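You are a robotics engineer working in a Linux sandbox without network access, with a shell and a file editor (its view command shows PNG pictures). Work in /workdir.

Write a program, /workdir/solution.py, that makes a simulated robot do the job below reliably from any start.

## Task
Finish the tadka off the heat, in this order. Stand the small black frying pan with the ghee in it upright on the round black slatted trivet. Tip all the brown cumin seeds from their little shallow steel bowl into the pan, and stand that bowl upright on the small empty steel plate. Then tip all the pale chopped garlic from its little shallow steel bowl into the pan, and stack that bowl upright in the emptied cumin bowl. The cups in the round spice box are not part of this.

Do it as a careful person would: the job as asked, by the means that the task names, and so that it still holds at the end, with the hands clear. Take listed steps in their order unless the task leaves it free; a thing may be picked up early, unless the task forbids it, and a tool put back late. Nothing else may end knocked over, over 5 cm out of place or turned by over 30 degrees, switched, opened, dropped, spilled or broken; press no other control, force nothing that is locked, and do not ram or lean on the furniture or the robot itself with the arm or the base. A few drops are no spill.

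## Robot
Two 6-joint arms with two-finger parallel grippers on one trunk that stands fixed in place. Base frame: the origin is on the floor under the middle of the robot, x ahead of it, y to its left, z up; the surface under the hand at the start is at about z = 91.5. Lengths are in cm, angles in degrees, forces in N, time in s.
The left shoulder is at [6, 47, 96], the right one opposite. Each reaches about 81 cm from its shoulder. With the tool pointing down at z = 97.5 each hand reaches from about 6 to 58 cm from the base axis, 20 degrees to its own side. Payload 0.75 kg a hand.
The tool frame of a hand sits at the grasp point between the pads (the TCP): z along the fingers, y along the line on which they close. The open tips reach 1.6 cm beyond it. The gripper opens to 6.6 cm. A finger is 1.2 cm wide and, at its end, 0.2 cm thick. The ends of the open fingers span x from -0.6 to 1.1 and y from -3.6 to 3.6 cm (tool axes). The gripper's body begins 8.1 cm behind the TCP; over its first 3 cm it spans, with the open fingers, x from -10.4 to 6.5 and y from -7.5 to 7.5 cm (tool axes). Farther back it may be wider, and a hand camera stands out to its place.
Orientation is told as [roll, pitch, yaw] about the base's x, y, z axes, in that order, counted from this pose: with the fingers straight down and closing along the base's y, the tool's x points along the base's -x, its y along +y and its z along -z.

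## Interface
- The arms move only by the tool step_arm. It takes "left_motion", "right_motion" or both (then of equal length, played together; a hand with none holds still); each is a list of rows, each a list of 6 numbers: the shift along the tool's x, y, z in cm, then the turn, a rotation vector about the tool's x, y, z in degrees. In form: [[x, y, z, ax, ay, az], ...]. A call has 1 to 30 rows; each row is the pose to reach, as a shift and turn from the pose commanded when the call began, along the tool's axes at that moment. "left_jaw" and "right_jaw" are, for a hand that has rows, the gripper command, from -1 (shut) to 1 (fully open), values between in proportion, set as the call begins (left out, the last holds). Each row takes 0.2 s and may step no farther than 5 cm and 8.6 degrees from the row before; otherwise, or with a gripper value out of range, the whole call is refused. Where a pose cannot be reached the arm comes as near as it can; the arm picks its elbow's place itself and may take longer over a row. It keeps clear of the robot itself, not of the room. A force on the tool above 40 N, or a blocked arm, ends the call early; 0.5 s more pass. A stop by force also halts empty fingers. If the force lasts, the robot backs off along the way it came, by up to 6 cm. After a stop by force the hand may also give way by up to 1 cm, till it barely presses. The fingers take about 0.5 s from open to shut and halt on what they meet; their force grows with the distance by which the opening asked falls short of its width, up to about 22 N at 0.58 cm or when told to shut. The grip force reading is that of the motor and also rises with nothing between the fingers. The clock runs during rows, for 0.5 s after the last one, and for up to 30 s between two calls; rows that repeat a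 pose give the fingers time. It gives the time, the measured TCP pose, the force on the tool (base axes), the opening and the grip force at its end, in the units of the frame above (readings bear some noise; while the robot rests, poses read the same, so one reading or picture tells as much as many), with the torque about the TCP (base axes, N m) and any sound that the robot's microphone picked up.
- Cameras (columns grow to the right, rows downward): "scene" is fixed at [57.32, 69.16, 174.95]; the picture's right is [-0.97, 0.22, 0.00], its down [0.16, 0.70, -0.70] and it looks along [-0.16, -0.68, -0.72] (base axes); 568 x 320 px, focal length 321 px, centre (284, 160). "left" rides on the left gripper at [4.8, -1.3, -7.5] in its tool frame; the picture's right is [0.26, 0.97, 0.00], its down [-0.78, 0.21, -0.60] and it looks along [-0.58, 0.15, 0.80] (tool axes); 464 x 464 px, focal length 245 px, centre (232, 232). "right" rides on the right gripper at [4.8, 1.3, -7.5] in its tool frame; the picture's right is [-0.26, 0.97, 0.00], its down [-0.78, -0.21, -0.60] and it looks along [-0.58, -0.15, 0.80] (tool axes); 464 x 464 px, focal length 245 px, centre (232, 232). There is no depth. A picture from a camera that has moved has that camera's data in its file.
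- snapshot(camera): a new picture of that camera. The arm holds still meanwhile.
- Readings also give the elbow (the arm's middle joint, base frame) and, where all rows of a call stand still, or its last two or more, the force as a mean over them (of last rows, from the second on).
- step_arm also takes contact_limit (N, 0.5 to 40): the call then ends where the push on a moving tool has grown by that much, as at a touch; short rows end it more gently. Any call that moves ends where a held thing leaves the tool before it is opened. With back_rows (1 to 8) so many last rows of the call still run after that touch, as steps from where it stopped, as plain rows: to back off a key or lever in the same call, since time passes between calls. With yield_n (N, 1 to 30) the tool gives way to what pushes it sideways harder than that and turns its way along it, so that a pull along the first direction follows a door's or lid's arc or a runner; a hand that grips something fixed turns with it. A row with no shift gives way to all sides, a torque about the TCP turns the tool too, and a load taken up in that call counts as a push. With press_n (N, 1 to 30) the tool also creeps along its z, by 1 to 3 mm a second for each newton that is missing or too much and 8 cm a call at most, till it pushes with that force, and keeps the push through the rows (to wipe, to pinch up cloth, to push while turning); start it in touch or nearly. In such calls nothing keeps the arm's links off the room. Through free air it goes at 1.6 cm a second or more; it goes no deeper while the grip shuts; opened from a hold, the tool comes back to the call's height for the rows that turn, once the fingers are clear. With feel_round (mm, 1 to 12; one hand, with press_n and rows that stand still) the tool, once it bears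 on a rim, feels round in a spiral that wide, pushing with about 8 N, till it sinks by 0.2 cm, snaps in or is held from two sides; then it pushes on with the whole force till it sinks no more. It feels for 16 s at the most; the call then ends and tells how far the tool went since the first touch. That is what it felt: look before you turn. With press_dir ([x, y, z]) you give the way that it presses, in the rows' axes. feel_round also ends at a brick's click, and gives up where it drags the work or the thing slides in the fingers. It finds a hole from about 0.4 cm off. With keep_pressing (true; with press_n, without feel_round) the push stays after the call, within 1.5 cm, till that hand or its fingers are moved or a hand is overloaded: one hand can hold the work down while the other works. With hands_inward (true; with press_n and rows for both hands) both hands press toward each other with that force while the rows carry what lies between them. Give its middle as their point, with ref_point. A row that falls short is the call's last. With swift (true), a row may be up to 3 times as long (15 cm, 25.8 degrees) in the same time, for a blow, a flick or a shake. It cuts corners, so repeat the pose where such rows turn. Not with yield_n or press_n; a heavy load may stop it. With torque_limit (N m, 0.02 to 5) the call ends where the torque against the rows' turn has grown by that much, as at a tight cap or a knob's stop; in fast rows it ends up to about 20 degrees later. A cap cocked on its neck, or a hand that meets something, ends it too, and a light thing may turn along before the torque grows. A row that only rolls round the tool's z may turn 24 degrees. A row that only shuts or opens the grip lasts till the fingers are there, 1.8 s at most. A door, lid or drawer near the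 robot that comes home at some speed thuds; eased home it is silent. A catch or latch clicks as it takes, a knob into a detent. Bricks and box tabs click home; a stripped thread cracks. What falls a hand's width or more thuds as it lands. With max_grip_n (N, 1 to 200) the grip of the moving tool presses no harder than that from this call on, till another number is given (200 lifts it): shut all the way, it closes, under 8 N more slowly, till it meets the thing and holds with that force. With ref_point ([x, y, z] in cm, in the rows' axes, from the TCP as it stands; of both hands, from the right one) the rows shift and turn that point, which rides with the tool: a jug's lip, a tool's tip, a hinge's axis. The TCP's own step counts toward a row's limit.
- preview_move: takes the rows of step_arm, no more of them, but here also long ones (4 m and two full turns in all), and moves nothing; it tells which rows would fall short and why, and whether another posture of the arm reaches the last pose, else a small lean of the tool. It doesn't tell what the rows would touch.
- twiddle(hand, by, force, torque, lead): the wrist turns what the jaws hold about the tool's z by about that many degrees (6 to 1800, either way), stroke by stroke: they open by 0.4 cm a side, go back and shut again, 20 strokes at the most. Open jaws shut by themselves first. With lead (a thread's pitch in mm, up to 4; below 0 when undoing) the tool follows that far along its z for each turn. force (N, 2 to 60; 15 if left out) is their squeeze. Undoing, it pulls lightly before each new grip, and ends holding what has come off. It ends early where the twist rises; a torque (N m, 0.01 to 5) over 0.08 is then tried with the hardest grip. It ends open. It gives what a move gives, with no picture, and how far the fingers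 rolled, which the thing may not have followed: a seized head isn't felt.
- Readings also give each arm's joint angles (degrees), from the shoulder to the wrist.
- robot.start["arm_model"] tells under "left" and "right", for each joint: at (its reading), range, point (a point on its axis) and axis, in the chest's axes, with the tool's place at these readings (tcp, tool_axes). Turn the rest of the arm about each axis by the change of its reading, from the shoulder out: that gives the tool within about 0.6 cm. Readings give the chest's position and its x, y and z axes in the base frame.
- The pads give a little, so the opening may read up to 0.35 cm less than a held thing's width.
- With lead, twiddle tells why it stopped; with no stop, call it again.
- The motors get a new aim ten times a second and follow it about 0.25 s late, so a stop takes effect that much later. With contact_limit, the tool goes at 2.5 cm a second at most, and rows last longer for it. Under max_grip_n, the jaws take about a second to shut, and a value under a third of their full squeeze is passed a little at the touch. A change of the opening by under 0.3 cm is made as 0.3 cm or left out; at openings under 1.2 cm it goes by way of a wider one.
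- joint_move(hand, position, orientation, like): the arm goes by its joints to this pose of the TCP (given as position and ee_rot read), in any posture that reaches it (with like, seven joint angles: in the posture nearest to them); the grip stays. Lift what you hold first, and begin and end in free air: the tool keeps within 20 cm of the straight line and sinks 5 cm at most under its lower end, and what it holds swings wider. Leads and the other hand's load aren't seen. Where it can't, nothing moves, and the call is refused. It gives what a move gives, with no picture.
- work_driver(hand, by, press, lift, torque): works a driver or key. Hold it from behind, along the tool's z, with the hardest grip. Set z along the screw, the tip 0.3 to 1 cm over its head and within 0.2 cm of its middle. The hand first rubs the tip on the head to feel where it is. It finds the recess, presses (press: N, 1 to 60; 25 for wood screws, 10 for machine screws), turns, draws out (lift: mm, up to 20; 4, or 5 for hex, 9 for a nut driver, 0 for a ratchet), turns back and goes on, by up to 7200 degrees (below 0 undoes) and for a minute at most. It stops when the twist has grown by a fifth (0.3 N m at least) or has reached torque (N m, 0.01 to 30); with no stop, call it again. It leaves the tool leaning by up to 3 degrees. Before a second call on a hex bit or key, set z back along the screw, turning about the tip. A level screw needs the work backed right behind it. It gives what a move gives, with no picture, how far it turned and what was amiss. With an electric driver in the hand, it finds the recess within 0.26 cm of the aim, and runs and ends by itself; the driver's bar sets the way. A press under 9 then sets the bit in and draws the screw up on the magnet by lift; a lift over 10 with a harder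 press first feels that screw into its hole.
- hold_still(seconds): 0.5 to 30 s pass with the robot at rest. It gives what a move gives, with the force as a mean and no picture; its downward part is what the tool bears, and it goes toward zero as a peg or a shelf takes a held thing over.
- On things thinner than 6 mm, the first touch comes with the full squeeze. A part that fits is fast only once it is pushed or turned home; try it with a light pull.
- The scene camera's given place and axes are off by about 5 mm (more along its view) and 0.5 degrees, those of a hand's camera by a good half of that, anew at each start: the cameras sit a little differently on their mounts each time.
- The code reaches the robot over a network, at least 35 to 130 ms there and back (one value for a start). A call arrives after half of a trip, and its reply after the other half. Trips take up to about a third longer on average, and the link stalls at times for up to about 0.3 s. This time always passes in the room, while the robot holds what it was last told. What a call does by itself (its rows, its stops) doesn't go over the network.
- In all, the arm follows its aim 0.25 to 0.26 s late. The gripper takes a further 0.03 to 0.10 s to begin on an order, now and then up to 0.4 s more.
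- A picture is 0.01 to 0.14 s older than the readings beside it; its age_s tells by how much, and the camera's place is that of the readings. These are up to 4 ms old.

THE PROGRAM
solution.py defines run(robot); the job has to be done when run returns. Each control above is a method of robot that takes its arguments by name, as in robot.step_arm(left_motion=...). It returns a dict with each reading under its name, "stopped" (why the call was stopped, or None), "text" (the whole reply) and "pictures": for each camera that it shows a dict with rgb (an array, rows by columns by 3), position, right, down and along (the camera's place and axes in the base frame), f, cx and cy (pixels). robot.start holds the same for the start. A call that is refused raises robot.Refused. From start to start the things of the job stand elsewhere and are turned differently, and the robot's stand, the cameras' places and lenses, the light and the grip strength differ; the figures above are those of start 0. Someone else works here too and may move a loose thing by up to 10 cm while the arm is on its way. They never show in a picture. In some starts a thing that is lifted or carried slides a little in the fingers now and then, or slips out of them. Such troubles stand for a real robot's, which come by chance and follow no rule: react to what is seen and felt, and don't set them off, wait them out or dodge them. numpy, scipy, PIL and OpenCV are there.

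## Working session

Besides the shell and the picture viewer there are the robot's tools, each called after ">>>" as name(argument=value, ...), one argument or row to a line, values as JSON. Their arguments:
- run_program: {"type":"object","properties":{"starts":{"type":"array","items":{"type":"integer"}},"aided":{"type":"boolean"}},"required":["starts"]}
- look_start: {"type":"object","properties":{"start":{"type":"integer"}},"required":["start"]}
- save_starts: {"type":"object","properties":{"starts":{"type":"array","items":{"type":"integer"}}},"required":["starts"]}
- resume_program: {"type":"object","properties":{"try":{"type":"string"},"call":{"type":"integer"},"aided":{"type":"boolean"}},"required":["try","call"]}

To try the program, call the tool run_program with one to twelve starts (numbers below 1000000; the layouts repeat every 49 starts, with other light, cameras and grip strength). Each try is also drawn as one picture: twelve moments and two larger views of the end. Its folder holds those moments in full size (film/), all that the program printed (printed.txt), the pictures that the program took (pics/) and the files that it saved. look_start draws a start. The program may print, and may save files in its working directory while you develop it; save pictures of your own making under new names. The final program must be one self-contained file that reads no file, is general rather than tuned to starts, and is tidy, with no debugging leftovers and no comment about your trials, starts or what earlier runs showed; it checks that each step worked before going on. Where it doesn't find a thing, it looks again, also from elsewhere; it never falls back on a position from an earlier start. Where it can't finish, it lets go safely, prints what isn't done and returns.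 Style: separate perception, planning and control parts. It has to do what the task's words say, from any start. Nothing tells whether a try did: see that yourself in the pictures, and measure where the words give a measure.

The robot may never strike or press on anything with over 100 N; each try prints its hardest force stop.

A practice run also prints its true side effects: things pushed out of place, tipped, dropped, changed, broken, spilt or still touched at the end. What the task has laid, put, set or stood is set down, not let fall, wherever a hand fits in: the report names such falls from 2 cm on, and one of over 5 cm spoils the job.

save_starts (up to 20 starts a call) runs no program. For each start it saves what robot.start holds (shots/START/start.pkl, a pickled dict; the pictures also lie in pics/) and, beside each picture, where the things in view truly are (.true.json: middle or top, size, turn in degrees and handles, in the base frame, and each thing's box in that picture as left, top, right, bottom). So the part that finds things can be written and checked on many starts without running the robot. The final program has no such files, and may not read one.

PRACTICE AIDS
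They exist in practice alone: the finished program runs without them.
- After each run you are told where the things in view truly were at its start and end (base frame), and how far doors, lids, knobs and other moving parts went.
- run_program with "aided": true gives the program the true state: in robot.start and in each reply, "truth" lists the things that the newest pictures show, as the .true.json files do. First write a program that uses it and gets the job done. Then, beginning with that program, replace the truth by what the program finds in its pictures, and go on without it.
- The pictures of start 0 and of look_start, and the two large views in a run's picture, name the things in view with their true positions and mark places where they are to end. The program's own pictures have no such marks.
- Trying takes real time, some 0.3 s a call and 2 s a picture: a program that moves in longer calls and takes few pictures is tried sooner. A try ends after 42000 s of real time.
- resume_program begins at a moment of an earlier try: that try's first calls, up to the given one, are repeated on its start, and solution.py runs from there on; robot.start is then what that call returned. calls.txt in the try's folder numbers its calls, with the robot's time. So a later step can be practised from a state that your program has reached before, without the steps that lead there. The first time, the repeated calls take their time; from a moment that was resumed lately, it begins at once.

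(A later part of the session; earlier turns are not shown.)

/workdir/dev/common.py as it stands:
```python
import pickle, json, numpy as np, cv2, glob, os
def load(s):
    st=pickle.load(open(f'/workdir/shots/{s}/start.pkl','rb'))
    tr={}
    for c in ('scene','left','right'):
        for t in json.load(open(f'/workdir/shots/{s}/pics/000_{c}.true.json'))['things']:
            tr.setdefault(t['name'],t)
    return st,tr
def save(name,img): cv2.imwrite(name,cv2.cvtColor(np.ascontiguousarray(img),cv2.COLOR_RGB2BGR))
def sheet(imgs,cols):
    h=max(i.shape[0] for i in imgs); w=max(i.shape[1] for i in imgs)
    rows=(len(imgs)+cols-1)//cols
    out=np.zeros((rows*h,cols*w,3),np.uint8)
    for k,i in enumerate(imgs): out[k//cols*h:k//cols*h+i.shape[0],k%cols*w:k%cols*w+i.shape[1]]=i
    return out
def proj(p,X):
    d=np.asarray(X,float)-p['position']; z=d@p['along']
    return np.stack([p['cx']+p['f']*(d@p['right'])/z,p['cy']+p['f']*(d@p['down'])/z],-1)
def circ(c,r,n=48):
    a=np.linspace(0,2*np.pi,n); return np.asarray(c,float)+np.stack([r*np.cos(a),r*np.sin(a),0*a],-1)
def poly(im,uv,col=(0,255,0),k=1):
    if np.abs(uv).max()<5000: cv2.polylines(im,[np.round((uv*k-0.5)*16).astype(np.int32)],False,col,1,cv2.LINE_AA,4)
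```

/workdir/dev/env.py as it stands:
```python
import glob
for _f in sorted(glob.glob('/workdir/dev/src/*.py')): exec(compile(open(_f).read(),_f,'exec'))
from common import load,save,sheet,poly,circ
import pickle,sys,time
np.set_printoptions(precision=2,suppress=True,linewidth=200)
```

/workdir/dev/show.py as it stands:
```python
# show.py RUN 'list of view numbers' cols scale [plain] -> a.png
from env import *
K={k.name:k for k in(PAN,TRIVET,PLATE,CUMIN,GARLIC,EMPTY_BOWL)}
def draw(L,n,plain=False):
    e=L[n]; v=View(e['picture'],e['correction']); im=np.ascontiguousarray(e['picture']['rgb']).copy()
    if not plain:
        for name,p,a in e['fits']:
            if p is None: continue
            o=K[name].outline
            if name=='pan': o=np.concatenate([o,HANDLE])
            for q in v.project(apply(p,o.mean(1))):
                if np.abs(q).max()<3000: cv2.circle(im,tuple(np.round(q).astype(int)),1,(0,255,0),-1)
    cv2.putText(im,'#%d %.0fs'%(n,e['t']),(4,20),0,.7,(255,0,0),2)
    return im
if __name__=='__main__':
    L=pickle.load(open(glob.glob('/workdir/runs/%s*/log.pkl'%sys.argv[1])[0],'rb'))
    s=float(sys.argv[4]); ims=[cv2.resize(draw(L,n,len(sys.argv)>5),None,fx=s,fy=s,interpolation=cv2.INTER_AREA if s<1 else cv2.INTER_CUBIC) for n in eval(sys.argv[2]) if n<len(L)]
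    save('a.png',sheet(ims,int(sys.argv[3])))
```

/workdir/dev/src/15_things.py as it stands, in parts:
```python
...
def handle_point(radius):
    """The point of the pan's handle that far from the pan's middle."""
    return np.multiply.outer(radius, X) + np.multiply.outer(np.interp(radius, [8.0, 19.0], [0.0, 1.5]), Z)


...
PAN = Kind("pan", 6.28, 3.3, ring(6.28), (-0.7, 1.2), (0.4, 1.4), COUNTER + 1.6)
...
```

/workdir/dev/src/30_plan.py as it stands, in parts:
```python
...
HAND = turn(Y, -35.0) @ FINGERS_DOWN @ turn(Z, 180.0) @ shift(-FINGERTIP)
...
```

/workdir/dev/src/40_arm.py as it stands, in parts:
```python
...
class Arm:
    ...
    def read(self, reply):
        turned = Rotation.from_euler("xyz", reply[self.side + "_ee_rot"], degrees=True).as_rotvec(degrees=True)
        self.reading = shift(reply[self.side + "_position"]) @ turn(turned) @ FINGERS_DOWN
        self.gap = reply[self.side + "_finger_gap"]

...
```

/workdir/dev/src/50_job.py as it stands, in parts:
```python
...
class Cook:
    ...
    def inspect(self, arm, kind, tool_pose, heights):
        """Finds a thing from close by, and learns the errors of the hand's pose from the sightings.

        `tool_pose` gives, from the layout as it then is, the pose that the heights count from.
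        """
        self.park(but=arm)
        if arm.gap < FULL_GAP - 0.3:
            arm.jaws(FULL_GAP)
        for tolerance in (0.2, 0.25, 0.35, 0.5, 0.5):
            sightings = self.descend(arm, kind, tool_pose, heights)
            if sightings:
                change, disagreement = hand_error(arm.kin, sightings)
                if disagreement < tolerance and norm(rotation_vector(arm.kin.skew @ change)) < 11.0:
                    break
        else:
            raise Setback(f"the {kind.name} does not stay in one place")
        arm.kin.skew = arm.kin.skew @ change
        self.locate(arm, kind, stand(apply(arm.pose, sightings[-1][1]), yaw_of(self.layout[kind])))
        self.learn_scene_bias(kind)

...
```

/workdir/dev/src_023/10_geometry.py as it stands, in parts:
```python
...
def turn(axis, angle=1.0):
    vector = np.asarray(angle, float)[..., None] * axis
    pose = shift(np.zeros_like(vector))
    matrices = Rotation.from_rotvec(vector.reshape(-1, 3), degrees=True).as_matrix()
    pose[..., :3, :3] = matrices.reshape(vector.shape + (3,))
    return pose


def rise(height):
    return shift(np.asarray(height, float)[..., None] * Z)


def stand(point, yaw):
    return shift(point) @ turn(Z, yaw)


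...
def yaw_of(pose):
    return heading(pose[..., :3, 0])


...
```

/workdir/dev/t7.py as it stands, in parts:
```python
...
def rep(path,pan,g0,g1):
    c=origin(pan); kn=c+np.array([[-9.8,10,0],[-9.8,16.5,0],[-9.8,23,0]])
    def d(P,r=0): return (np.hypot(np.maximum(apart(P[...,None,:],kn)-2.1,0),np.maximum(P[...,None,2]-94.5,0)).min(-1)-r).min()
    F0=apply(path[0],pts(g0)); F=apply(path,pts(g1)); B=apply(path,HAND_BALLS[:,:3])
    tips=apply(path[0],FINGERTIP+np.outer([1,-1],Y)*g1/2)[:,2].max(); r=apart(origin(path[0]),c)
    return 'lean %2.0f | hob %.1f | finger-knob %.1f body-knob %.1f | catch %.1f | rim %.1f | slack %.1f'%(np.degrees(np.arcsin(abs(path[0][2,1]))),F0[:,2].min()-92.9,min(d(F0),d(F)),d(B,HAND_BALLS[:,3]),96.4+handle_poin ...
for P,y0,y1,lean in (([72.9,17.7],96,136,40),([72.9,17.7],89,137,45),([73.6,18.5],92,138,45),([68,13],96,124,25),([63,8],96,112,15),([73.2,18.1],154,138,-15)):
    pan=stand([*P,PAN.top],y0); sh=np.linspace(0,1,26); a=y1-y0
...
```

>>> run_program(
  starts=[24,29,33,10,19,0],
  aided=true,
)

```text
start 24: the program ran to its end; ended at 84 s after 61 calls; force stops 0; side effects: none; picture: runs/025_start24/film.png
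truly, at the start (base frame, cm): small frying pan middle [72.2, 24.3, 95.7], turned 96.0 degrees; trivet middle [43.6, 8.4, 92.4], turned -100.0 degrees; cumin bowl middle [48.9, -25.4, 92.6], turned 17.0 degrees; chilli plate middle [48.0, -11.0, 92.3], turned -90.0 degrees; garlic bowl middle [52.8, 24.2, 92.6], turned -25.0 degrees; front left knob middle [63.1, 47.2, 93.2], turned to 0.0 degrees (shut 0.0, open 180.0); back left knob middle [63.1, 40.7, 93.2], turned to 0.0 degrees (shut 0.0, open 180.0); back right knob middle [63.1, 34.2, 93.2], turned to 0.0 degrees (shut 0.0, open 180.0); garam masala cup middle [66.8, -50.1, 93.7], turned -90.0 degrees; front right knob middle [63.1, 27.7, 93.2], turned to 0.0 degrees (shut 0.0, open 180.0)
truly, at the end (base frame, cm): small frying pan middle [40.2, 14.3, 95.8], turned 119.0 degrees; trivet middle [43.5, 8.4, 92.4], turned -99.0 degrees; cumin bowl middle [48.9, -25.4, 92.6], turned 17.0 degrees; chilli plate middle [48.0, -11.0, 92.3], turned -90.0 degrees; garlic bowl middle [52.8, 24.2, 92.6], turned -25.0 degrees; front right knob middle [63.1, 27.7, 93.2], turned to 0.0 degrees (shut 0.0, open 180.0); back right knob middle [63.1, 34.2, 93.2], turned to 0.0 degrees (shut 0.0, open 180.0); front right coil middle [74.3, 16.5, 92.8], turned to -0.0 degrees (shut 0.0, open 100.0); small drip bowl middle [74.5, 16.5, 90.8], turned -90.0 degrees; back left knob middle [63.1, 40.7, 93.2], turned to 0.0 degrees (shut 0.0, open 180.0); front left knob middle [63.1, 47.2, 93.2], turned to 0.0 degrees (shut 0.0, open 180.0); garam masala cup middle [66.8, -50.1, 93.7], turned -90.0 degrees
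truly, parts that move: front left knob turns from 0 (shut) to 180 (open) degrees: 0 at the start, 0 to 0 on the way, 0 at the end; back left knob turns from 0 (shut) to 180 (open) degrees: 0 at the start, 0 to 0 on the way, 0 at the end; back right knob turns from 0 (shut) to 180 (open) degrees: 0 at the start, 0 to 0 on the way, 0 at the end; front right knob turns from 0 (shut) to 180 (open) degrees: 0 at the start, 0 to 0 on the way, 0 at the end; front right coil turns from 0 (shut) to 100 (open) degrees: -0 at the start, -0 to -0 on the way, -0 at the end; back right coil turns from 0 (shut) to 100 (open) degrees: -0 at the start, -0 to -0 on the way, -0 at the end; front left coil turns from 0 (shut) to 100 (open) degrees: -0 at the start, -0 to -0 on the way, -0 at the end; right pan cupboard door turns from 0 (shut) to 108 (open) degrees: 0 at the start, 0 to 0 on the way, 0 at the end

start 29: the program ran to its end; ended at 87 s after 61 calls; force stops 0; side effects: none; picture: runs/025_start29/film.png
truly, at the start (base frame, cm): small frying pan middle [72.2, 24.3, 95.7], turned 95.0 degrees; trivet middle [42.3, 2.7, 92.4], turned -90.0 degrees; cumin bowl middle [54.9, -35.4, 92.6], turned -24.0 degrees; chilli plate middle [43.2, -19.8, 92.3], turned 80.0 degrees; garlic bowl middle [39.8, 28.8, 92.6], turned -70.0 degrees; front left knob middle [63.1, 47.2, 93.2], turned to 0.0 degrees (shut 0.0, open 180.0); back left knob middle [63.1, 40.7, 93.2], turned to 0.0 degrees (shut 0.0, open 180.0); back right knob middle [63.1, 34.2, 93.2], turned to 0.0 degrees (shut 0.0, open 180.0); front right knob middle [63.1, 27.7, 93.2], turned to 0.0 degrees (shut 0.0, open 180.0)
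truly, at the end (base frame, cm): small frying pan middle [39.3, 8.9, 95.8], turned 120.0 degrees; trivet middle [42.4, 2.7, 92.4], turned -90.0 degrees; cumin bowl middle [54.9, -35.4, 92.6], turned -24.0 degrees; chilli plate middle [43.2, -19.8, 92.3], turned 80.0 degrees; garlic bowl middle [39.8, 28.8, 92.6], turned -70.0 degrees; front right knob middle [63.1, 27.7, 93.2], turned to 0.7 degrees (shut 0.0, open 180.0); back right knob middle [63.1, 34.2, 93.2], turned to 0.0 degrees (shut 0.0, open 180.0); front right coil middle [74.3, 16.5, 92.8], turned to -0.0 degrees (shut 0.0, open 100.0); small drip bowl middle [74.5, 16.5, 90.8], turned -90.0 degrees; back left knob middle [63.1, 40.7, 93.2], turned to 0.0 degrees (shut 0.0, open 180.0); measuring tablespoon middle [84.4, 2.9, 92.7], turned -23.0 degrees
truly, parts that move: front left knob turns from 0 (shut) to 180 (open) degrees: 0 at the start, 0 to 0 on the way, 0 at the end; back left knob turns from 0 (shut) to 180 (open) degrees: 0 at the start, 0 to 0 on the way, 0 at the end; back right knob turns from 0 (shut) to 180 (open) degrees: 0 at the start, 0 to 0 on the way, 0 at the end; front right knob turns from 0 (shut) to 180 (open) degrees: 0 at the start, 0 to 0.7 on the way, 0.7 at the end; front right coil turns from 0 (shut) to 100 (open) degrees: -0 at the start, -0 to -0 on the way, -0 at the end; front left coil turns from 0 (shut) to 100 (open) degrees: -0 at the start, -0 to -0 on the way, -0 at the end; back right coil turns from 0 (shut) to 100 (open) degrees: -0 at the start, -0 to -0 on the way, -0 at the end; right pan cupboard door turns from 0 (shut) to 108 (open) degrees: 0 at the start, 0 to 0 on the way, 0 at the end

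start 33: the program ran to its end; ended at 83 s after 65 calls; force stops 2, the hardest at 40 N; side effects: none; picture: runs/025_start33/film.png
truly, at the start (base frame, cm): small frying pan middle [72.2, 24.3, 95.7], turned 96.0 degrees; trivet middle [48.2, 11.4, 92.4], turned 5.0 degrees; cumin bowl middle [43.9, -27.9, 92.6], turned 123.0 degrees; chilli plate middle [49.0, -11.2, 92.3], turned 163.0 degrees; garlic bowl middle [51.2, 28.7, 92.6], turned -24.0 degrees; front left knob middle [63.1, 47.2, 93.2], turned to 0.0 degrees (shut 0.0, open 180.0); back left knob middle [63.1, 40.7, 93.2], turned to 0.0 degrees (shut 0.0, open 180.0); back right knob middle [63.1, 34.2, 93.2], turned to 0.0 degrees (shut 0.0, open 180.0); garam masala cup middle [66.8, -50.1, 93.7], turned -90.0 degrees; front right knob middle [63.1, 27.7, 93.2], turned to 0.0 degrees (shut 0.0, open 180.0)
truly, at the end (base frame, cm): small frying pan middle [44.4, 16.7, 95.8], turned 125.0 degrees; trivet middle [48.2, 11.4, 92.4], turned 5.0 degrees; cumin bowl middle [43.9, -27.9, 92.6], turned 123.0 degrees; chilli plate middle [49.0, -11.2, 92.3], turned 163.0 degrees; garlic bowl middle [51.2, 28.7, 92.6], turned -24.0 degrees; front right knob middle [63.1, 27.7, 93.2], turned to 0.0 degrees (shut 0.0, open 180.0); back right knob middle [63.1, 34.2, 93.2], turned to 0.0 degrees (shut 0.0, open 180.0); front right coil middle [74.3, 16.5, 92.8], turned to -0.0 degrees (shut 0.0, open 100.0); back left knob middle [63.1, 40.7, 93.2], turned to 0.0 degrees (shut 0.0, open 180.0); small drip bowl middle [74.5, 16.5, 90.8], turned -90.0 degrees; front left knob middle [63.1, 47.2, 93.2], turned to 0.0 degrees (shut 0.0, open 180.0); measuring tablespoon middle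 [84.4, 3.0, 92.7], turned -23.0 degrees; garam masala cup middle [66.8, -50.1, 93.7], turned -90.0 degrees
truly, parts that move: front left knob turns from 0 (shut) to 180 (open) degrees: 0 at the start, 0 to 0 on the way, 0 at the end; back left knob turns from 0 (shut) to 180 (open) degrees: 0 at the start, 0 to 0 on the way, 0 at the end; back right knob turns from 0 (shut) to 180 (open) degrees: 0 at the start, 0 to 0 on the way, 0 at the end; front right knob turns from 0 (shut) to 180 (open) degrees: 0 at the start, 0 to 0 on the way, 0 at the end; front right coil turns from 0 (shut) to 100 (open) degrees: -0 at the start, -0 to -0 on the way, -0 at the end; back right coil turns from 0 (shut) to 100 (open) degrees: -0 at the start, -0 to -0 on the way, -0 at the end; front left coil turns from 0 (shut) to 100 (open) degrees: -0 at the start, -0 to -0 on the way, -0 at the end; right pan cupboard door turns from 0 (shut) to 108 (open) degrees: 0 at the start, 0 to 0 on the way, 0 at the end

start 10: the program ran to its end; ended at 91 s after 66 calls; force stops 0; side effects: none; picture: runs/025_start10/film.png
truly, at the start (base frame, cm): small frying pan middle [72.2, 24.3, 95.7], turned 96.0 degrees; trivet middle [48.8, 17.5, 92.4], turned -32.0 degrees; cumin bowl middle [51.0, -31.9, 92.6], turned 152.0 degrees; chilli plate middle [39.3, -13.4, 92.3], turned -117.0 degrees; garlic bowl middle [54.0, 43.2, 92.6], turned -46.0 degrees; front left knob middle [63.1, 47.2, 93.2], turned to 0.0 degrees (shut 0.0, open 180.0); back left knob middle [63.1, 40.7, 93.2], turned to 0.0 degrees (shut 0.0, open 180.0); back right knob middle [63.1, 34.2, 93.2], turned to 0.0 degrees (shut 0.0, open 180.0); garam masala cup middle [66.8, -50.1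, 93.7], turned -90.0 degrees; front right knob middle [63.1, 27.7, 93.2], turned to 0.0 degrees (shut 0.0, open 180.0)
truly, at the end (base frame, cm): small frying pan middle [43.6, 22.2, 95.8], turned 138.0 degrees; trivet middle [48.8, 17.5, 92.4], turned -32.0 degrees; cumin bowl middle [51.0, -31.9, 92.6], turned 152.0 degrees; chilli plate middle [39.3, -13.4, 92.3], turned -117.0 degrees; garlic bowl middle [54.0, 43.2, 92.6], turned -46.0 degrees; front right knob middle [63.1, 27.7, 93.2], turned to 0.0 degrees (shut 0.0, open 180.0); back right knob middle [63.1, 34.2, 93.2], turned to 0.0 degrees (shut 0.0, open 180.0); back left knob middle [63.1, 40.7, 93.2], turned to 0.0 degrees (shut 0.0, open 180.0); front right coil middle [74.3, 16.5, 92.8], turned to -0.0 degrees (shut 0.0, open 100.0); small drip bowl middle [74.5, 16.5, 90.8], turned -90.0 degrees; front left knob middle [63.1, 47.2, 93.2], turned to 0.0 degrees (shut 0.0, open 180.0); garam masala cup middle [66.8, -50.1, 93.7], turned -90.0 degrees; measuring tablespoon middle [84.4, 3.0, 92.7], turned -23.0 degrees
truly, parts that move: front left knob turns from 0 (shut) to 180 (open) degrees: 0 at the start, 0 to 0 on the way, 0 at the end; back left knob turns from 0 (shut) to 180 (open) degrees: 0 at the start, 0 to 0 on the way, 0 at the end; back right knob turns from 0 (shut) to 180 (open) degrees: 0 at the start, 0 to 0 on the way, 0 at the end; front right knob turns from 0 (shut) to 180 (open) degrees: 0 at the start, 0 to 0 on the way, 0 at the end; front right coil turns from 0 (shut) to 100 (open) degrees: -0 at the start, -0 to -0 on the way, -0 at the end; back right coil turns from 0 (shut) to 100 (open) degrees: -0 at the start, -0 to -0 on the way, -0 at the end; front left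 coil turns from 0 (shut) to 100 (open) degrees: -0 at the start, -0 to -0 on the way, -0 at the end

start 19: the program ran to its end; ended at 96 s after 73 calls; force stops 7, the hardest at 40 N; side effects: none; picture: runs/025_start19/film.png
truly, at the start (base frame, cm): small frying pan middle [72.2, 24.3, 95.7], turned 96.0 degrees; trivet middle [48.4, 7.5, 92.4], turned -5.0 degrees; cumin bowl middle [53.2, -26.8, 92.6], turned -127.0 degrees; chilli plate middle [48.0, -11.0, 92.3], turned -90.0 degrees; garlic bowl middle [44.7, 22.8, 92.6], turned -109.0 degrees; front left knob middle [63.1, 47.2, 93.2], turned to 0.0 degrees (shut 0.0, open 180.0); back left knob middle [63.1, 40.7, 93.2], turned to 0.0 degrees (shut 0.0, open 180.0); back right knob middle [63.1, 34.2, 93.2], turned to 0.0 degrees (shut 0.0, open 180.0); garam masala cup middle [66.8, -50.1, 93.7], turned -90.0 degrees; front right knob middle [63.1, 27.7, 93.2], turned to 0.0 degrees (shut 0.0, open 180.0)
truly, at the end (base frame, cm): small frying pan middle [50.5, 13.7, 95.8], turned 72.0 degrees; trivet middle [48.4, 7.5, 92.4], turned -5.0 degrees; cumin bowl middle [53.2, -26.8, 92.6], turned -127.0 degrees; chilli plate middle [48.0, -11.0, 92.3], turned -90.0 degrees; garlic bowl middle [44.7, 22.8, 92.6], turned -109.0 degrees; front right knob middle [63.1, 27.7, 93.2], turned to 0.0 degrees (shut 0.0, open 180.0); front right coil middle [74.3, 16.5, 92.8], turned to -0.0 degrees (shut 0.0, open 100.0); back right knob middle [63.1, 34.2, 93.2], turned to 0.0 degrees (shut 0.0, open 180.0); small drip bowl middle [74.5, 16.5, 90.8], turned -90.0 degrees; back left knob middle [63.1, 40.7, 93.2], turned to 0.0 degrees (shut 0.0, open 180.0); measuring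 tablespoon middle [84.4, 3.0, 92.7], turned -23.0 degrees; front left knob middle [63.1, 47.2, 93.2], turned to 0.0 degrees (shut 0.0, open 180.0); garam masala cup middle [66.8, -50.1, 93.7], turned -90.0 degrees; hing pot middle [79.5, -17.5, 94.3], turned -82.0 degrees
truly, parts that move: front left knob turns from 0 (shut) to 180 (open) degrees: 0 at the start, 0 to 0 on the way, 0 at the end; back left knob turns from 0 (shut) to 180 (open) degrees: 0 at the start, 0 to 0 on the way, 0 at the end; back right knob turns from 0 (shut) to 180 (open) degrees: 0 at the start, 0 to 0 on the way, 0 at the end; front right knob turns from 0 (shut) to 180 (open) degrees: 0 at the start, 0 to 0 on the way, 0 at the end; front right coil turns from 0 (shut) to 100 (open) degrees: -0 at the start, -0 to -0 on the way, -0 at the end; back right coil turns from 0 (shut) to 100 (open) degrees: -0 at the start, -0 to -0 on the way, -0 at the end; front left coil turns from 0 (shut) to 100 (open) degrees: -0 at the start, -0 to -0 on the way, -0 at the end

start 0: the program ran to its end; ended at 80 s after 58 calls; force stops 0; side effects: none; picture: runs/025_start0/film.png
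truly, at the start (base frame, cm): small frying pan middle [67.2, 19.3, 95.7], turned 96.0 degrees; trivet middle [40.5, 5.9, 92.4], turned -65.0 degrees; cumin bowl middle [46.4, -38.7, 92.6], turned -86.0 degrees; chilli plate middle [34.5, -25.7, 92.3], turned 80.0 degrees; garlic bowl middle [39.8, 36.5, 92.6], turned 4.0 degrees; front left knob middle [58.1, 42.2, 93.2], turned to 0.0 degrees (shut 0.0, open 180.0); back left knob middle [58.1, 35.7, 93.2], turned to 0.0 degrees (shut 0.0, open 180.0); garam masala cup middle [61.8, -55.1, 93.7], turned -90.0 degrees; back right knob middle [58.1, 29.2, 93.2], turned to 0.0 degrees (shut 0.0, open 180.0); measuring teaspoon middle [62.0, -37.1, 91.7], turned -152.0 degrees; quarter teaspoon middle [61.0, -32.1, 91.6], turned -158.0 degrees; ground coriander cup middle [66.1, -50.4, 93.7], turned -90.0 degrees; salt cup middle [63.7, -61.2, 93.7], turned -90.0 degrees; top right drawer unit pan drawer middle [50.1, -53.0, 77.8], slid to 0.0 (shut 0.0, open 47.5); front right knob middle [58.1, 22.7, 93.2], turned to 0.0 degrees (shut 0.0, open 180.0)
truly, at the end (base frame, cm): small frying pan middle [37.6, 12.3, 95.8], turned 119.0 degrees; trivet middle [40.9, 6.1, 92.4], turned -68.0 degrees; cumin bowl middle [46.4, -38.7, 92.6], turned -86.0 degrees; chilli plate middle [34.5, -25.7, 92.3], turned 80.0 degrees; garlic bowl middle [39.8, 36.5, 92.6], turned 4.0 degrees; front right knob middle [58.1, 22.7, 93.2], turned to 0.0 degrees (shut 0.0, open 180.0); back right knob middle [58.1, 29.2, 93.2], turned to 0.0 degrees (shut 0.0, open 180.0); front right coil middle [69.3, 11.5, 92.8], turned to -0.0 degrees (shut 0.0, open 100.0); back left knob middle [58.1, 35.7, 93.2], turned to 0.0 degrees (shut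 0.0, open 180.0); small drip bowl middle [69.5, 11.5, 90.8], turned -90.0 degrees; front left knob middle [58.1, 42.2, 93.2], turned to 0.0 degrees (shut 0.0, open 180.0); garam masala cup middle [61.8, -55.1, 93.7], turned -90.0 degrees; measuring teaspoon middle [62.0, -37.1, 91.7], turned -152.0 degrees; quarter teaspoon middle [61.0, -32.1, 91.6], turned -158.0 degrees; measuring tablespoon middle [79.4, -2.0, 92.7], turned -23.0 degrees; ground coriander cup middle [66.1, -50.4, 93.7], turned -90.0 degrees
truly, parts that move: front left knob turns from 0 (shut) to 180 (open) degrees: 0 at the start, 0 to 0 on the way, 0 at the end; back left knob turns from 0 (shut) to 180 (open) degrees: 0 at the start, 0 to 0 on the way, 0 at the end; back right knob turns from 0 (shut) to 180 (open) degrees: 0 at the start, 0 to 0 on the way, 0 at the end; top right drawer unit pan drawer slides from 0 (shut) to 475 (open) mm: 0 at the start, 0 to 0 on the way, 0 at the end; front right knob turns from 0 (shut) to 180 (open) degrees: 0 at the start, 0 to 0 on the way, 0 at the end; front right coil turns from 0 (shut) to 100 (open) degrees: -0 at the start, -0 to -0 on the way, -0 at the end; back right coil turns from 0 (shut) to 100 (open) degrees: -0 at the start, -0 to -0 on the way, -0 at the end; front left coil turns from 0 (shut) to 100 (open) degrees: -0 at the start, -0 to -0 on the way, -0 at the end
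```

```bash
cd /workdir; for s in 24 29 33 10 19 0; do echo == $s; awk '/aim_at trivet/{exit} {print}' runs/025_start$s/dev.txt | tail -n +8 | grep -v "sight #\|inspect\|shut gap" | sed 's/(left hand): the force on the tool passed its limit//; s/(the readings.*//; s/hand_error/he/; s/match.*gap/gap/; s/  */ /g' | cut -c1-125; done
```

```text
== 24
 he [-0.3 0.8 0.9] disagree 0.04
 = [72.5 17. 96.4]@98 skew [-3. 2.6 -2.9] h -0.91 bias [1.52 0.11]
 24 swing left 133.66666666666666
 straddled #9 [ 0.05 0.08 -0.14] lean -16 remote 2.0 true [72.9 17.69 96.4 ] yaw 96.0 tilt 0
 he [-1.4 -1.5 1.1] disagree 0.06
 = [73.7 16.8 96.4]@137 skew [-4.4 1.2 -1.8] h -0.76 bias [1.52 0.11]
 straddled #13 [-0.07 0.08 -0.38] lean 0 remote 0.4 true [74.14 17.55 96.4 ] yaw 138.0 tilt 0
 gap 1.64 at [73.68 16.28 99.95] tilt 8 true [ 74.04 17.15 100.5 ] yaw 138.0 tilt 7
 . l [39.7 16. 98.7] err [-0.06 -0.04 1.53] slack 4.3 None
== 29
 he [ 1.5 -1.1 -1.6] disagree 0.06
 = [72.7 17.8 96.4]@90 skew [ 0.4 0.3 -3.5] h -0.80 bias [-0.37 -0.06]
 24 swing left 138.20833333333331
 straddled #9 [0.04 0.12 0.04] lean -28 remote 0.5 true [72.78 17.68 96.4 ] yaw 95.0 tilt 0
 he [0.2 0.1 0.3] disagree 0.04
 = [74.2 18. 96.4]@144 skew [ 0.6 0.4 -3.2] h -0.82 bias [-0.37 -0.06]
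 straddled #13 [-0.06 -0.1 0.11] lean 0 remote 0.5 true [74.28 17.89 96.4 ] yaw 144.0 tilt 0
 gap 1.76 at [74.47 17.9 99.69] tilt 9 true [ 74.45 17.89 100.5 ] yaw 145.0 tilt 8
 . l [38.1 10.3 98.9] err [-0.18 -0.01 1.51] slack 4.0 None
== 33
 he [-1.5 4.2 -1.3] disagree 0.03
 = [73.5 17.5 96.4]@99 skew [-1.5 0.3 -2.6] h 0.76 bias [-0.62 -2.6 ]
 24 swing left 135.20833333333337
 >> stopped in row 3 at 40 N 
 >> stopped in row 3 at 40 N 
 straddled #9 [ 0.09 -0.08 -0. ] lean -20 remote 2.5 true [72.9 17.69 96.4 ] yaw 96.0 tilt 0
 . l [ 63.5 24.6 109.2] err [-0.15 0.09 1.49] slack 0.2 None
 sag -0.6
 he [-1.2 -3.3 0.4] disagree 0.01
 = [74.7 17. 96.4]@136 skew [-2.8 -2.9 -2.2] h 0.30 bias [-0.62 -2.6 ]
 straddled #13 [0.04 0.15 0.04] lean 0 remote 2.6 true [74.38 17.48 96.4 ] yaw 136.0 tilt 0
 gap 1.79 at [74.61 17.17 99.15] tilt 12 true [ 74.34 17.54 100.2 ] yaw 133.0 tilt 11
 . l [44. 18.3 99.1] err [0.01 0.32 1.65] slack 2.4 None
== 10
 he [-0.9 -0.4 0.3] disagree 0.03
 = [72.5 17.4 96.4]@95 skew [-2.5 0.4 -1.9] h -0.73 bias [-0.11 -0.18]
 27 swing left 134.875
 straddled #9 [-0.2 0.02 -0.33] lean -16 remote 4.0 true [72.9 17.69 96.4 ] yaw 96.0 tilt 0
 he [ 0.8 -0.8 -0.2] disagree 0.03
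 = [74. 17.2 96.4]@136 skew [-1.7 -0.4 -2.1] h -0.66 bias [-0.11 -0.18]
 straddled #13 [ 0.06 0. -0.17] lean 0 remote 3.0 true [74.09 17.53 96.4 ] yaw 140.0 tilt 0
 gap 1.72 at [74. 17.12 99.7 ] tilt 9 true [ 74.04 17.65 100.5 ] yaw 138.0 tilt 8
 . l [42.7 23.3 98.9] err [-0.16 0.02 1.83] slack 2.6 None
== 19
 he [-0.7 -1.7 -0.5] disagree 0.06
 = [73.3 18.5 96.4]@99 skew [ 2.5 -4. 2.2] h 0.41 bias [-0.55 -2.36]
 26 swing left 134.79166666666669
 >> stopped in row 3 at 40 N 
 straddled #9 [-0.07 -0.12 0.07] lean -20 remote 0.4 true [72.9 17.69 96.4 ] yaw 96.0 tilt 0
 he [ 0.6 0.9 -0.1] disagree 0.02
 = [74.7 18.3 96.4]@136 skew [ 3.1 -3.1 2.2] h 0.25 bias [-0.55 -2.36]
 straddled #13 [0.13 0.18 0.47] lean 0 remote 1.4 true [74.28 17.68 96.4 ] yaw 136.0 tilt 0
 gap 1.85 at [74.72 18.23 99.93] tilt 1 true [74.42 17.82 99.8 ] yaw 134.0 tilt 0
 >> stopped in row 1 at 40 N 
 >> stopped in row 1 at 40 N 
 >> stopped in row 1 at 40 N 
 >> stopped in row 1 at 40 N 
 >> stopped in row 1 at 40 N 
 >> stopped in row 2 at 40 N 
== 0
 he [ 0.6 -0.9 -1.3] disagree 0.03
 = [68.3 13.1 96.4]@97 skew [ 4.6 -0.9 4. ] h 0.17 bias [ 0.79 -0.67]
 23 swing left 129.04166666666666
 straddled #9 [0.07 0.03 0.1 ] lean -12 remote 0.5 true [67.9 12.69 96.4 ] yaw 96.0 tilt 0
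 he [ 0.8 -0.3 0.9] disagree 0.09
 = [69.3 13.1 96.4]@134 skew [ 5.4 -1.1 4.9] h -0.01 bias [ 0.79 -0.67]
 straddled #13 [-0.05 -0. 0.06] lean 0 remote 0.5 true [68.75 12.46 96.4 ] yaw 132.0 tilt 0
 gap 1.72 at [69.23 12.71 99.28] tilt 10 true [ 68.74 12.14 100.1 ] yaw 133.0 tilt 9
 . l [36.2 13.2 98.9] err [-0.05 0.24 1.46] slack 4.6 None
```

```bash
cd /workdir/dev; python - <<'E'
from env import *
L=pickle.load(open('../runs/025_start29/log.pkl','rb'))
print([(i,round(e['t']),e['truth'].get('front right knob',{}).get('now')) for i,e in enumerate(L)])
E
python show.py 025_start29 '[8,9,12,13]' 2 1.1; grep -h -o "front right knob turns[^;]*" /dev/null; ls ../runs/025_start29/film | tr '\n' ' '
```

```text
[(0, 0, 0.0), (1, 0, 0.0), (2, 0, 0.0), (3, 10, 0.0), (4, 12, 0.0), (5, 13, 0.0), (6, 19, 0.0), (7, 21, 0.0), (8, 24, 0.0), (9, 30, 0.0), (10, 45, 0.7), (11, 47, 0.7), (12, 49, 0.7), (13, 55, 0.7), (14, 59, 0.7), (15, 69, 0.7), (16, 87, 0.7)]
00_0s.png 01_0s.png 02_19s.png 03_26s.png 04_31s.png 05_43s.png 06_49s.png 07_62s.png 08_68s.png 09_74s.png 10_86s.png 11_87s.png 
```

View /workdir/dev/a.png

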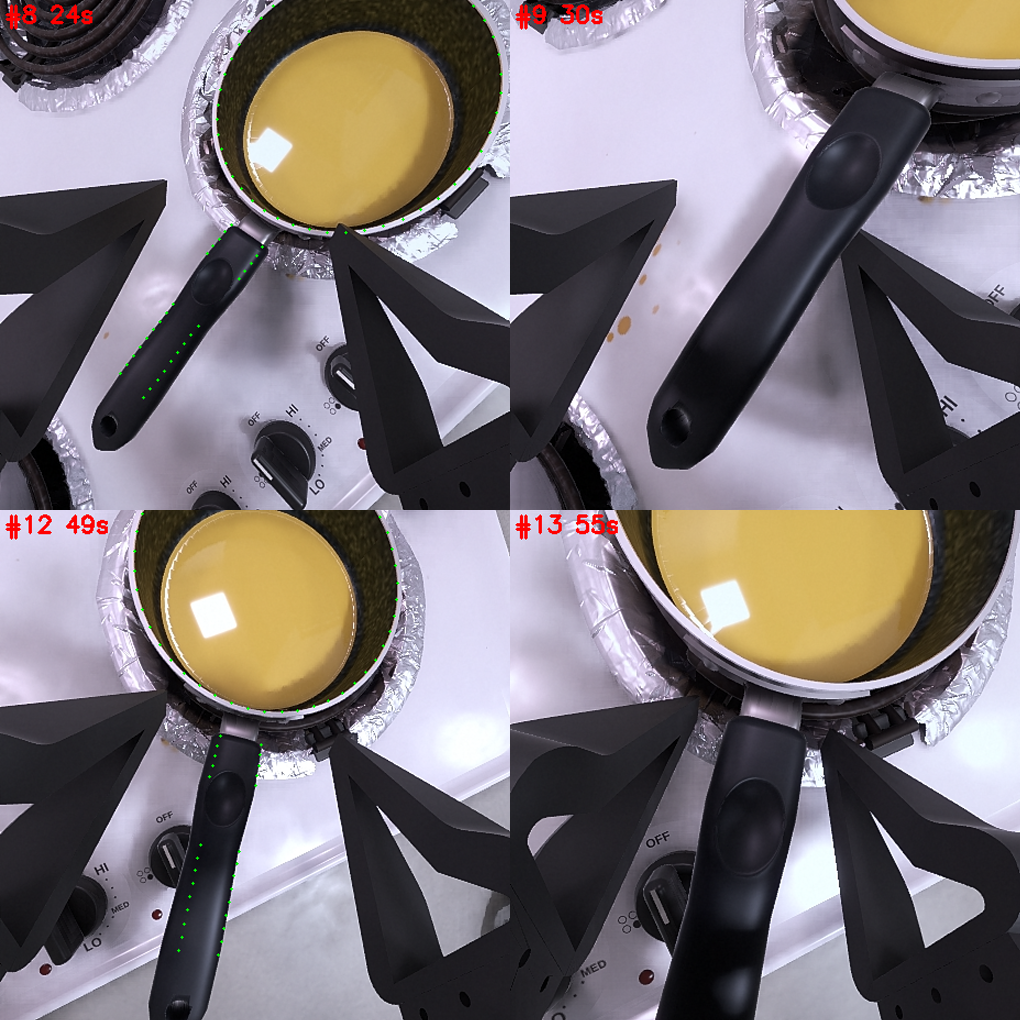

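```bash
cd /workdir/dev; python - <<'E' > t8.py
s=open('t7.py').read(); print(s[:s.index('for P,y0,y1,lean')])
print('''
def mk(pan,y1,e0,mode,rp,dend):
    a=y1-yaw_of(pan); sh=np.linspace(0,1,28); pans=pan@turn(Z,(a+8)*sh); s0=min(e0,24)
    if mode==0: sl,ln=s0*(1-sh),(e0-s0)*(1-sh)
    else: e=e0*(1-sh)**mode; sl=np.minimum(e,24); ln=e-sl
    r=9+4*(s0/24)**2*(1-sh)**rp
    return pans@stand(handle_point(r),180.+sl)@turn(X,ln)@HAND@rise(2.2+(dend-2.2)*np.minimum(2*sh,1))
for P,y0,y1,e0 in (([72.7,17.8],90,140,52),([72.9,17.7],96,140,44),([68,13],96,126,32)):
    pan=stand([*P,PAN.top],y0)
    for mode,rp,dend in ((0,2,2.2),(1,2,2.2),(1,3,2.2),(1,3,1.7),(1.4,3,1.7)):
        print(y0,mode,rp,dend,rep(mk(pan,y1,e0,mode,rp,dend),pan,6.6,4.6))
''')
E
sed -i 's/apart(F0\[F0\[:,2\]<96.6\],c).min()-6.5/apart(F[F[...,2]<96.6],c).min()-6.5/; s/min(d(F0),d(F))/d(F)/' t8.py; python t8.py
```

```text
90 0 2 2.2 lean 28 | hob 0.7 | finger-knob 1.8 body-knob 2.9 | catch 0.9 | rim 1.0 | slack 1.6
90 1 2 2.2 lean 28 | hob 0.7 | finger-knob 2.3 body-knob 2.9 | catch 0.9 | rim 0.8 | slack 1.6
90 1 3 2.2 lean 28 | hob 0.7 | finger-knob 2.3 body-knob 2.9 | catch 0.9 | rim 0.4 | slack 1.6
90 1 3 1.7 lean 28 | hob 0.7 | finger-knob 2.4 body-knob 3.3 | catch 0.9 | rim 0.7 | slack 1.6
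90 1.4 3 1.7 lean 28 | hob 0.7 | finger-knob 2.4 body-knob 3.3 | catch 0.9 | rim 1.0 | slack 1.6
96 0 2 2.2 lean 20 | hob 1.0 | finger-knob 1.8 body-knob 2.9 | catch 1.3 | rim 1.0 | slack 1.6
96 1 2 2.2 lean 20 | hob 1.0 | finger-knob 2.2 body-knob 2.9 | catch 1.3 | rim 0.8 | slack 1.6
96 1 3 2.2 lean 20 | hob 1.0 | finger-knob 2.3 body-knob 2.9 | catch 1.3 | rim 0.6 | slack 1.6
96 1 3 1.7 lean 20 | hob 1.0 | finger-knob 2.4 body-knob 3.3 | catch 1.3 | rim 0.9 | slack 1.6
96 1.4 3 1.7 lean 20 | hob 1.0 | finger-knob 2.4 body-knob 3.3 | catch 1.3 | rim 1.1 | slack 1.6
96 0 2 2.2 lean  8 | hob 1.6 | finger-knob 2.2 body-knob 2.9 | catch 1.9 | rim 1.0 | slack 2.8
96 1 2 2.2 lean  8 | hob 1.6 | finger-knob 2.4 body-knob 2.9 | catch 1.9 | rim 1.0 | slack 2.8
96 1 3 2.2 lean  8 | hob 1.6 | finger-knob 2.5 body-knob 2.9 | catch 1.9 | rim 0.8 | slack 2.8
96 1 3 1.7 lean  8 | hob 1.6 | finger-knob 2.7 body-knob 3.3 | catch 1.9 | rim 1.0 | slack 2.8
96 1.4 3 1.7 lean  8 | hob 1.6 | finger-knob 2.5 body-knob 3.3 | catch 1.9 | rim 1.2 | slack 2.8
```

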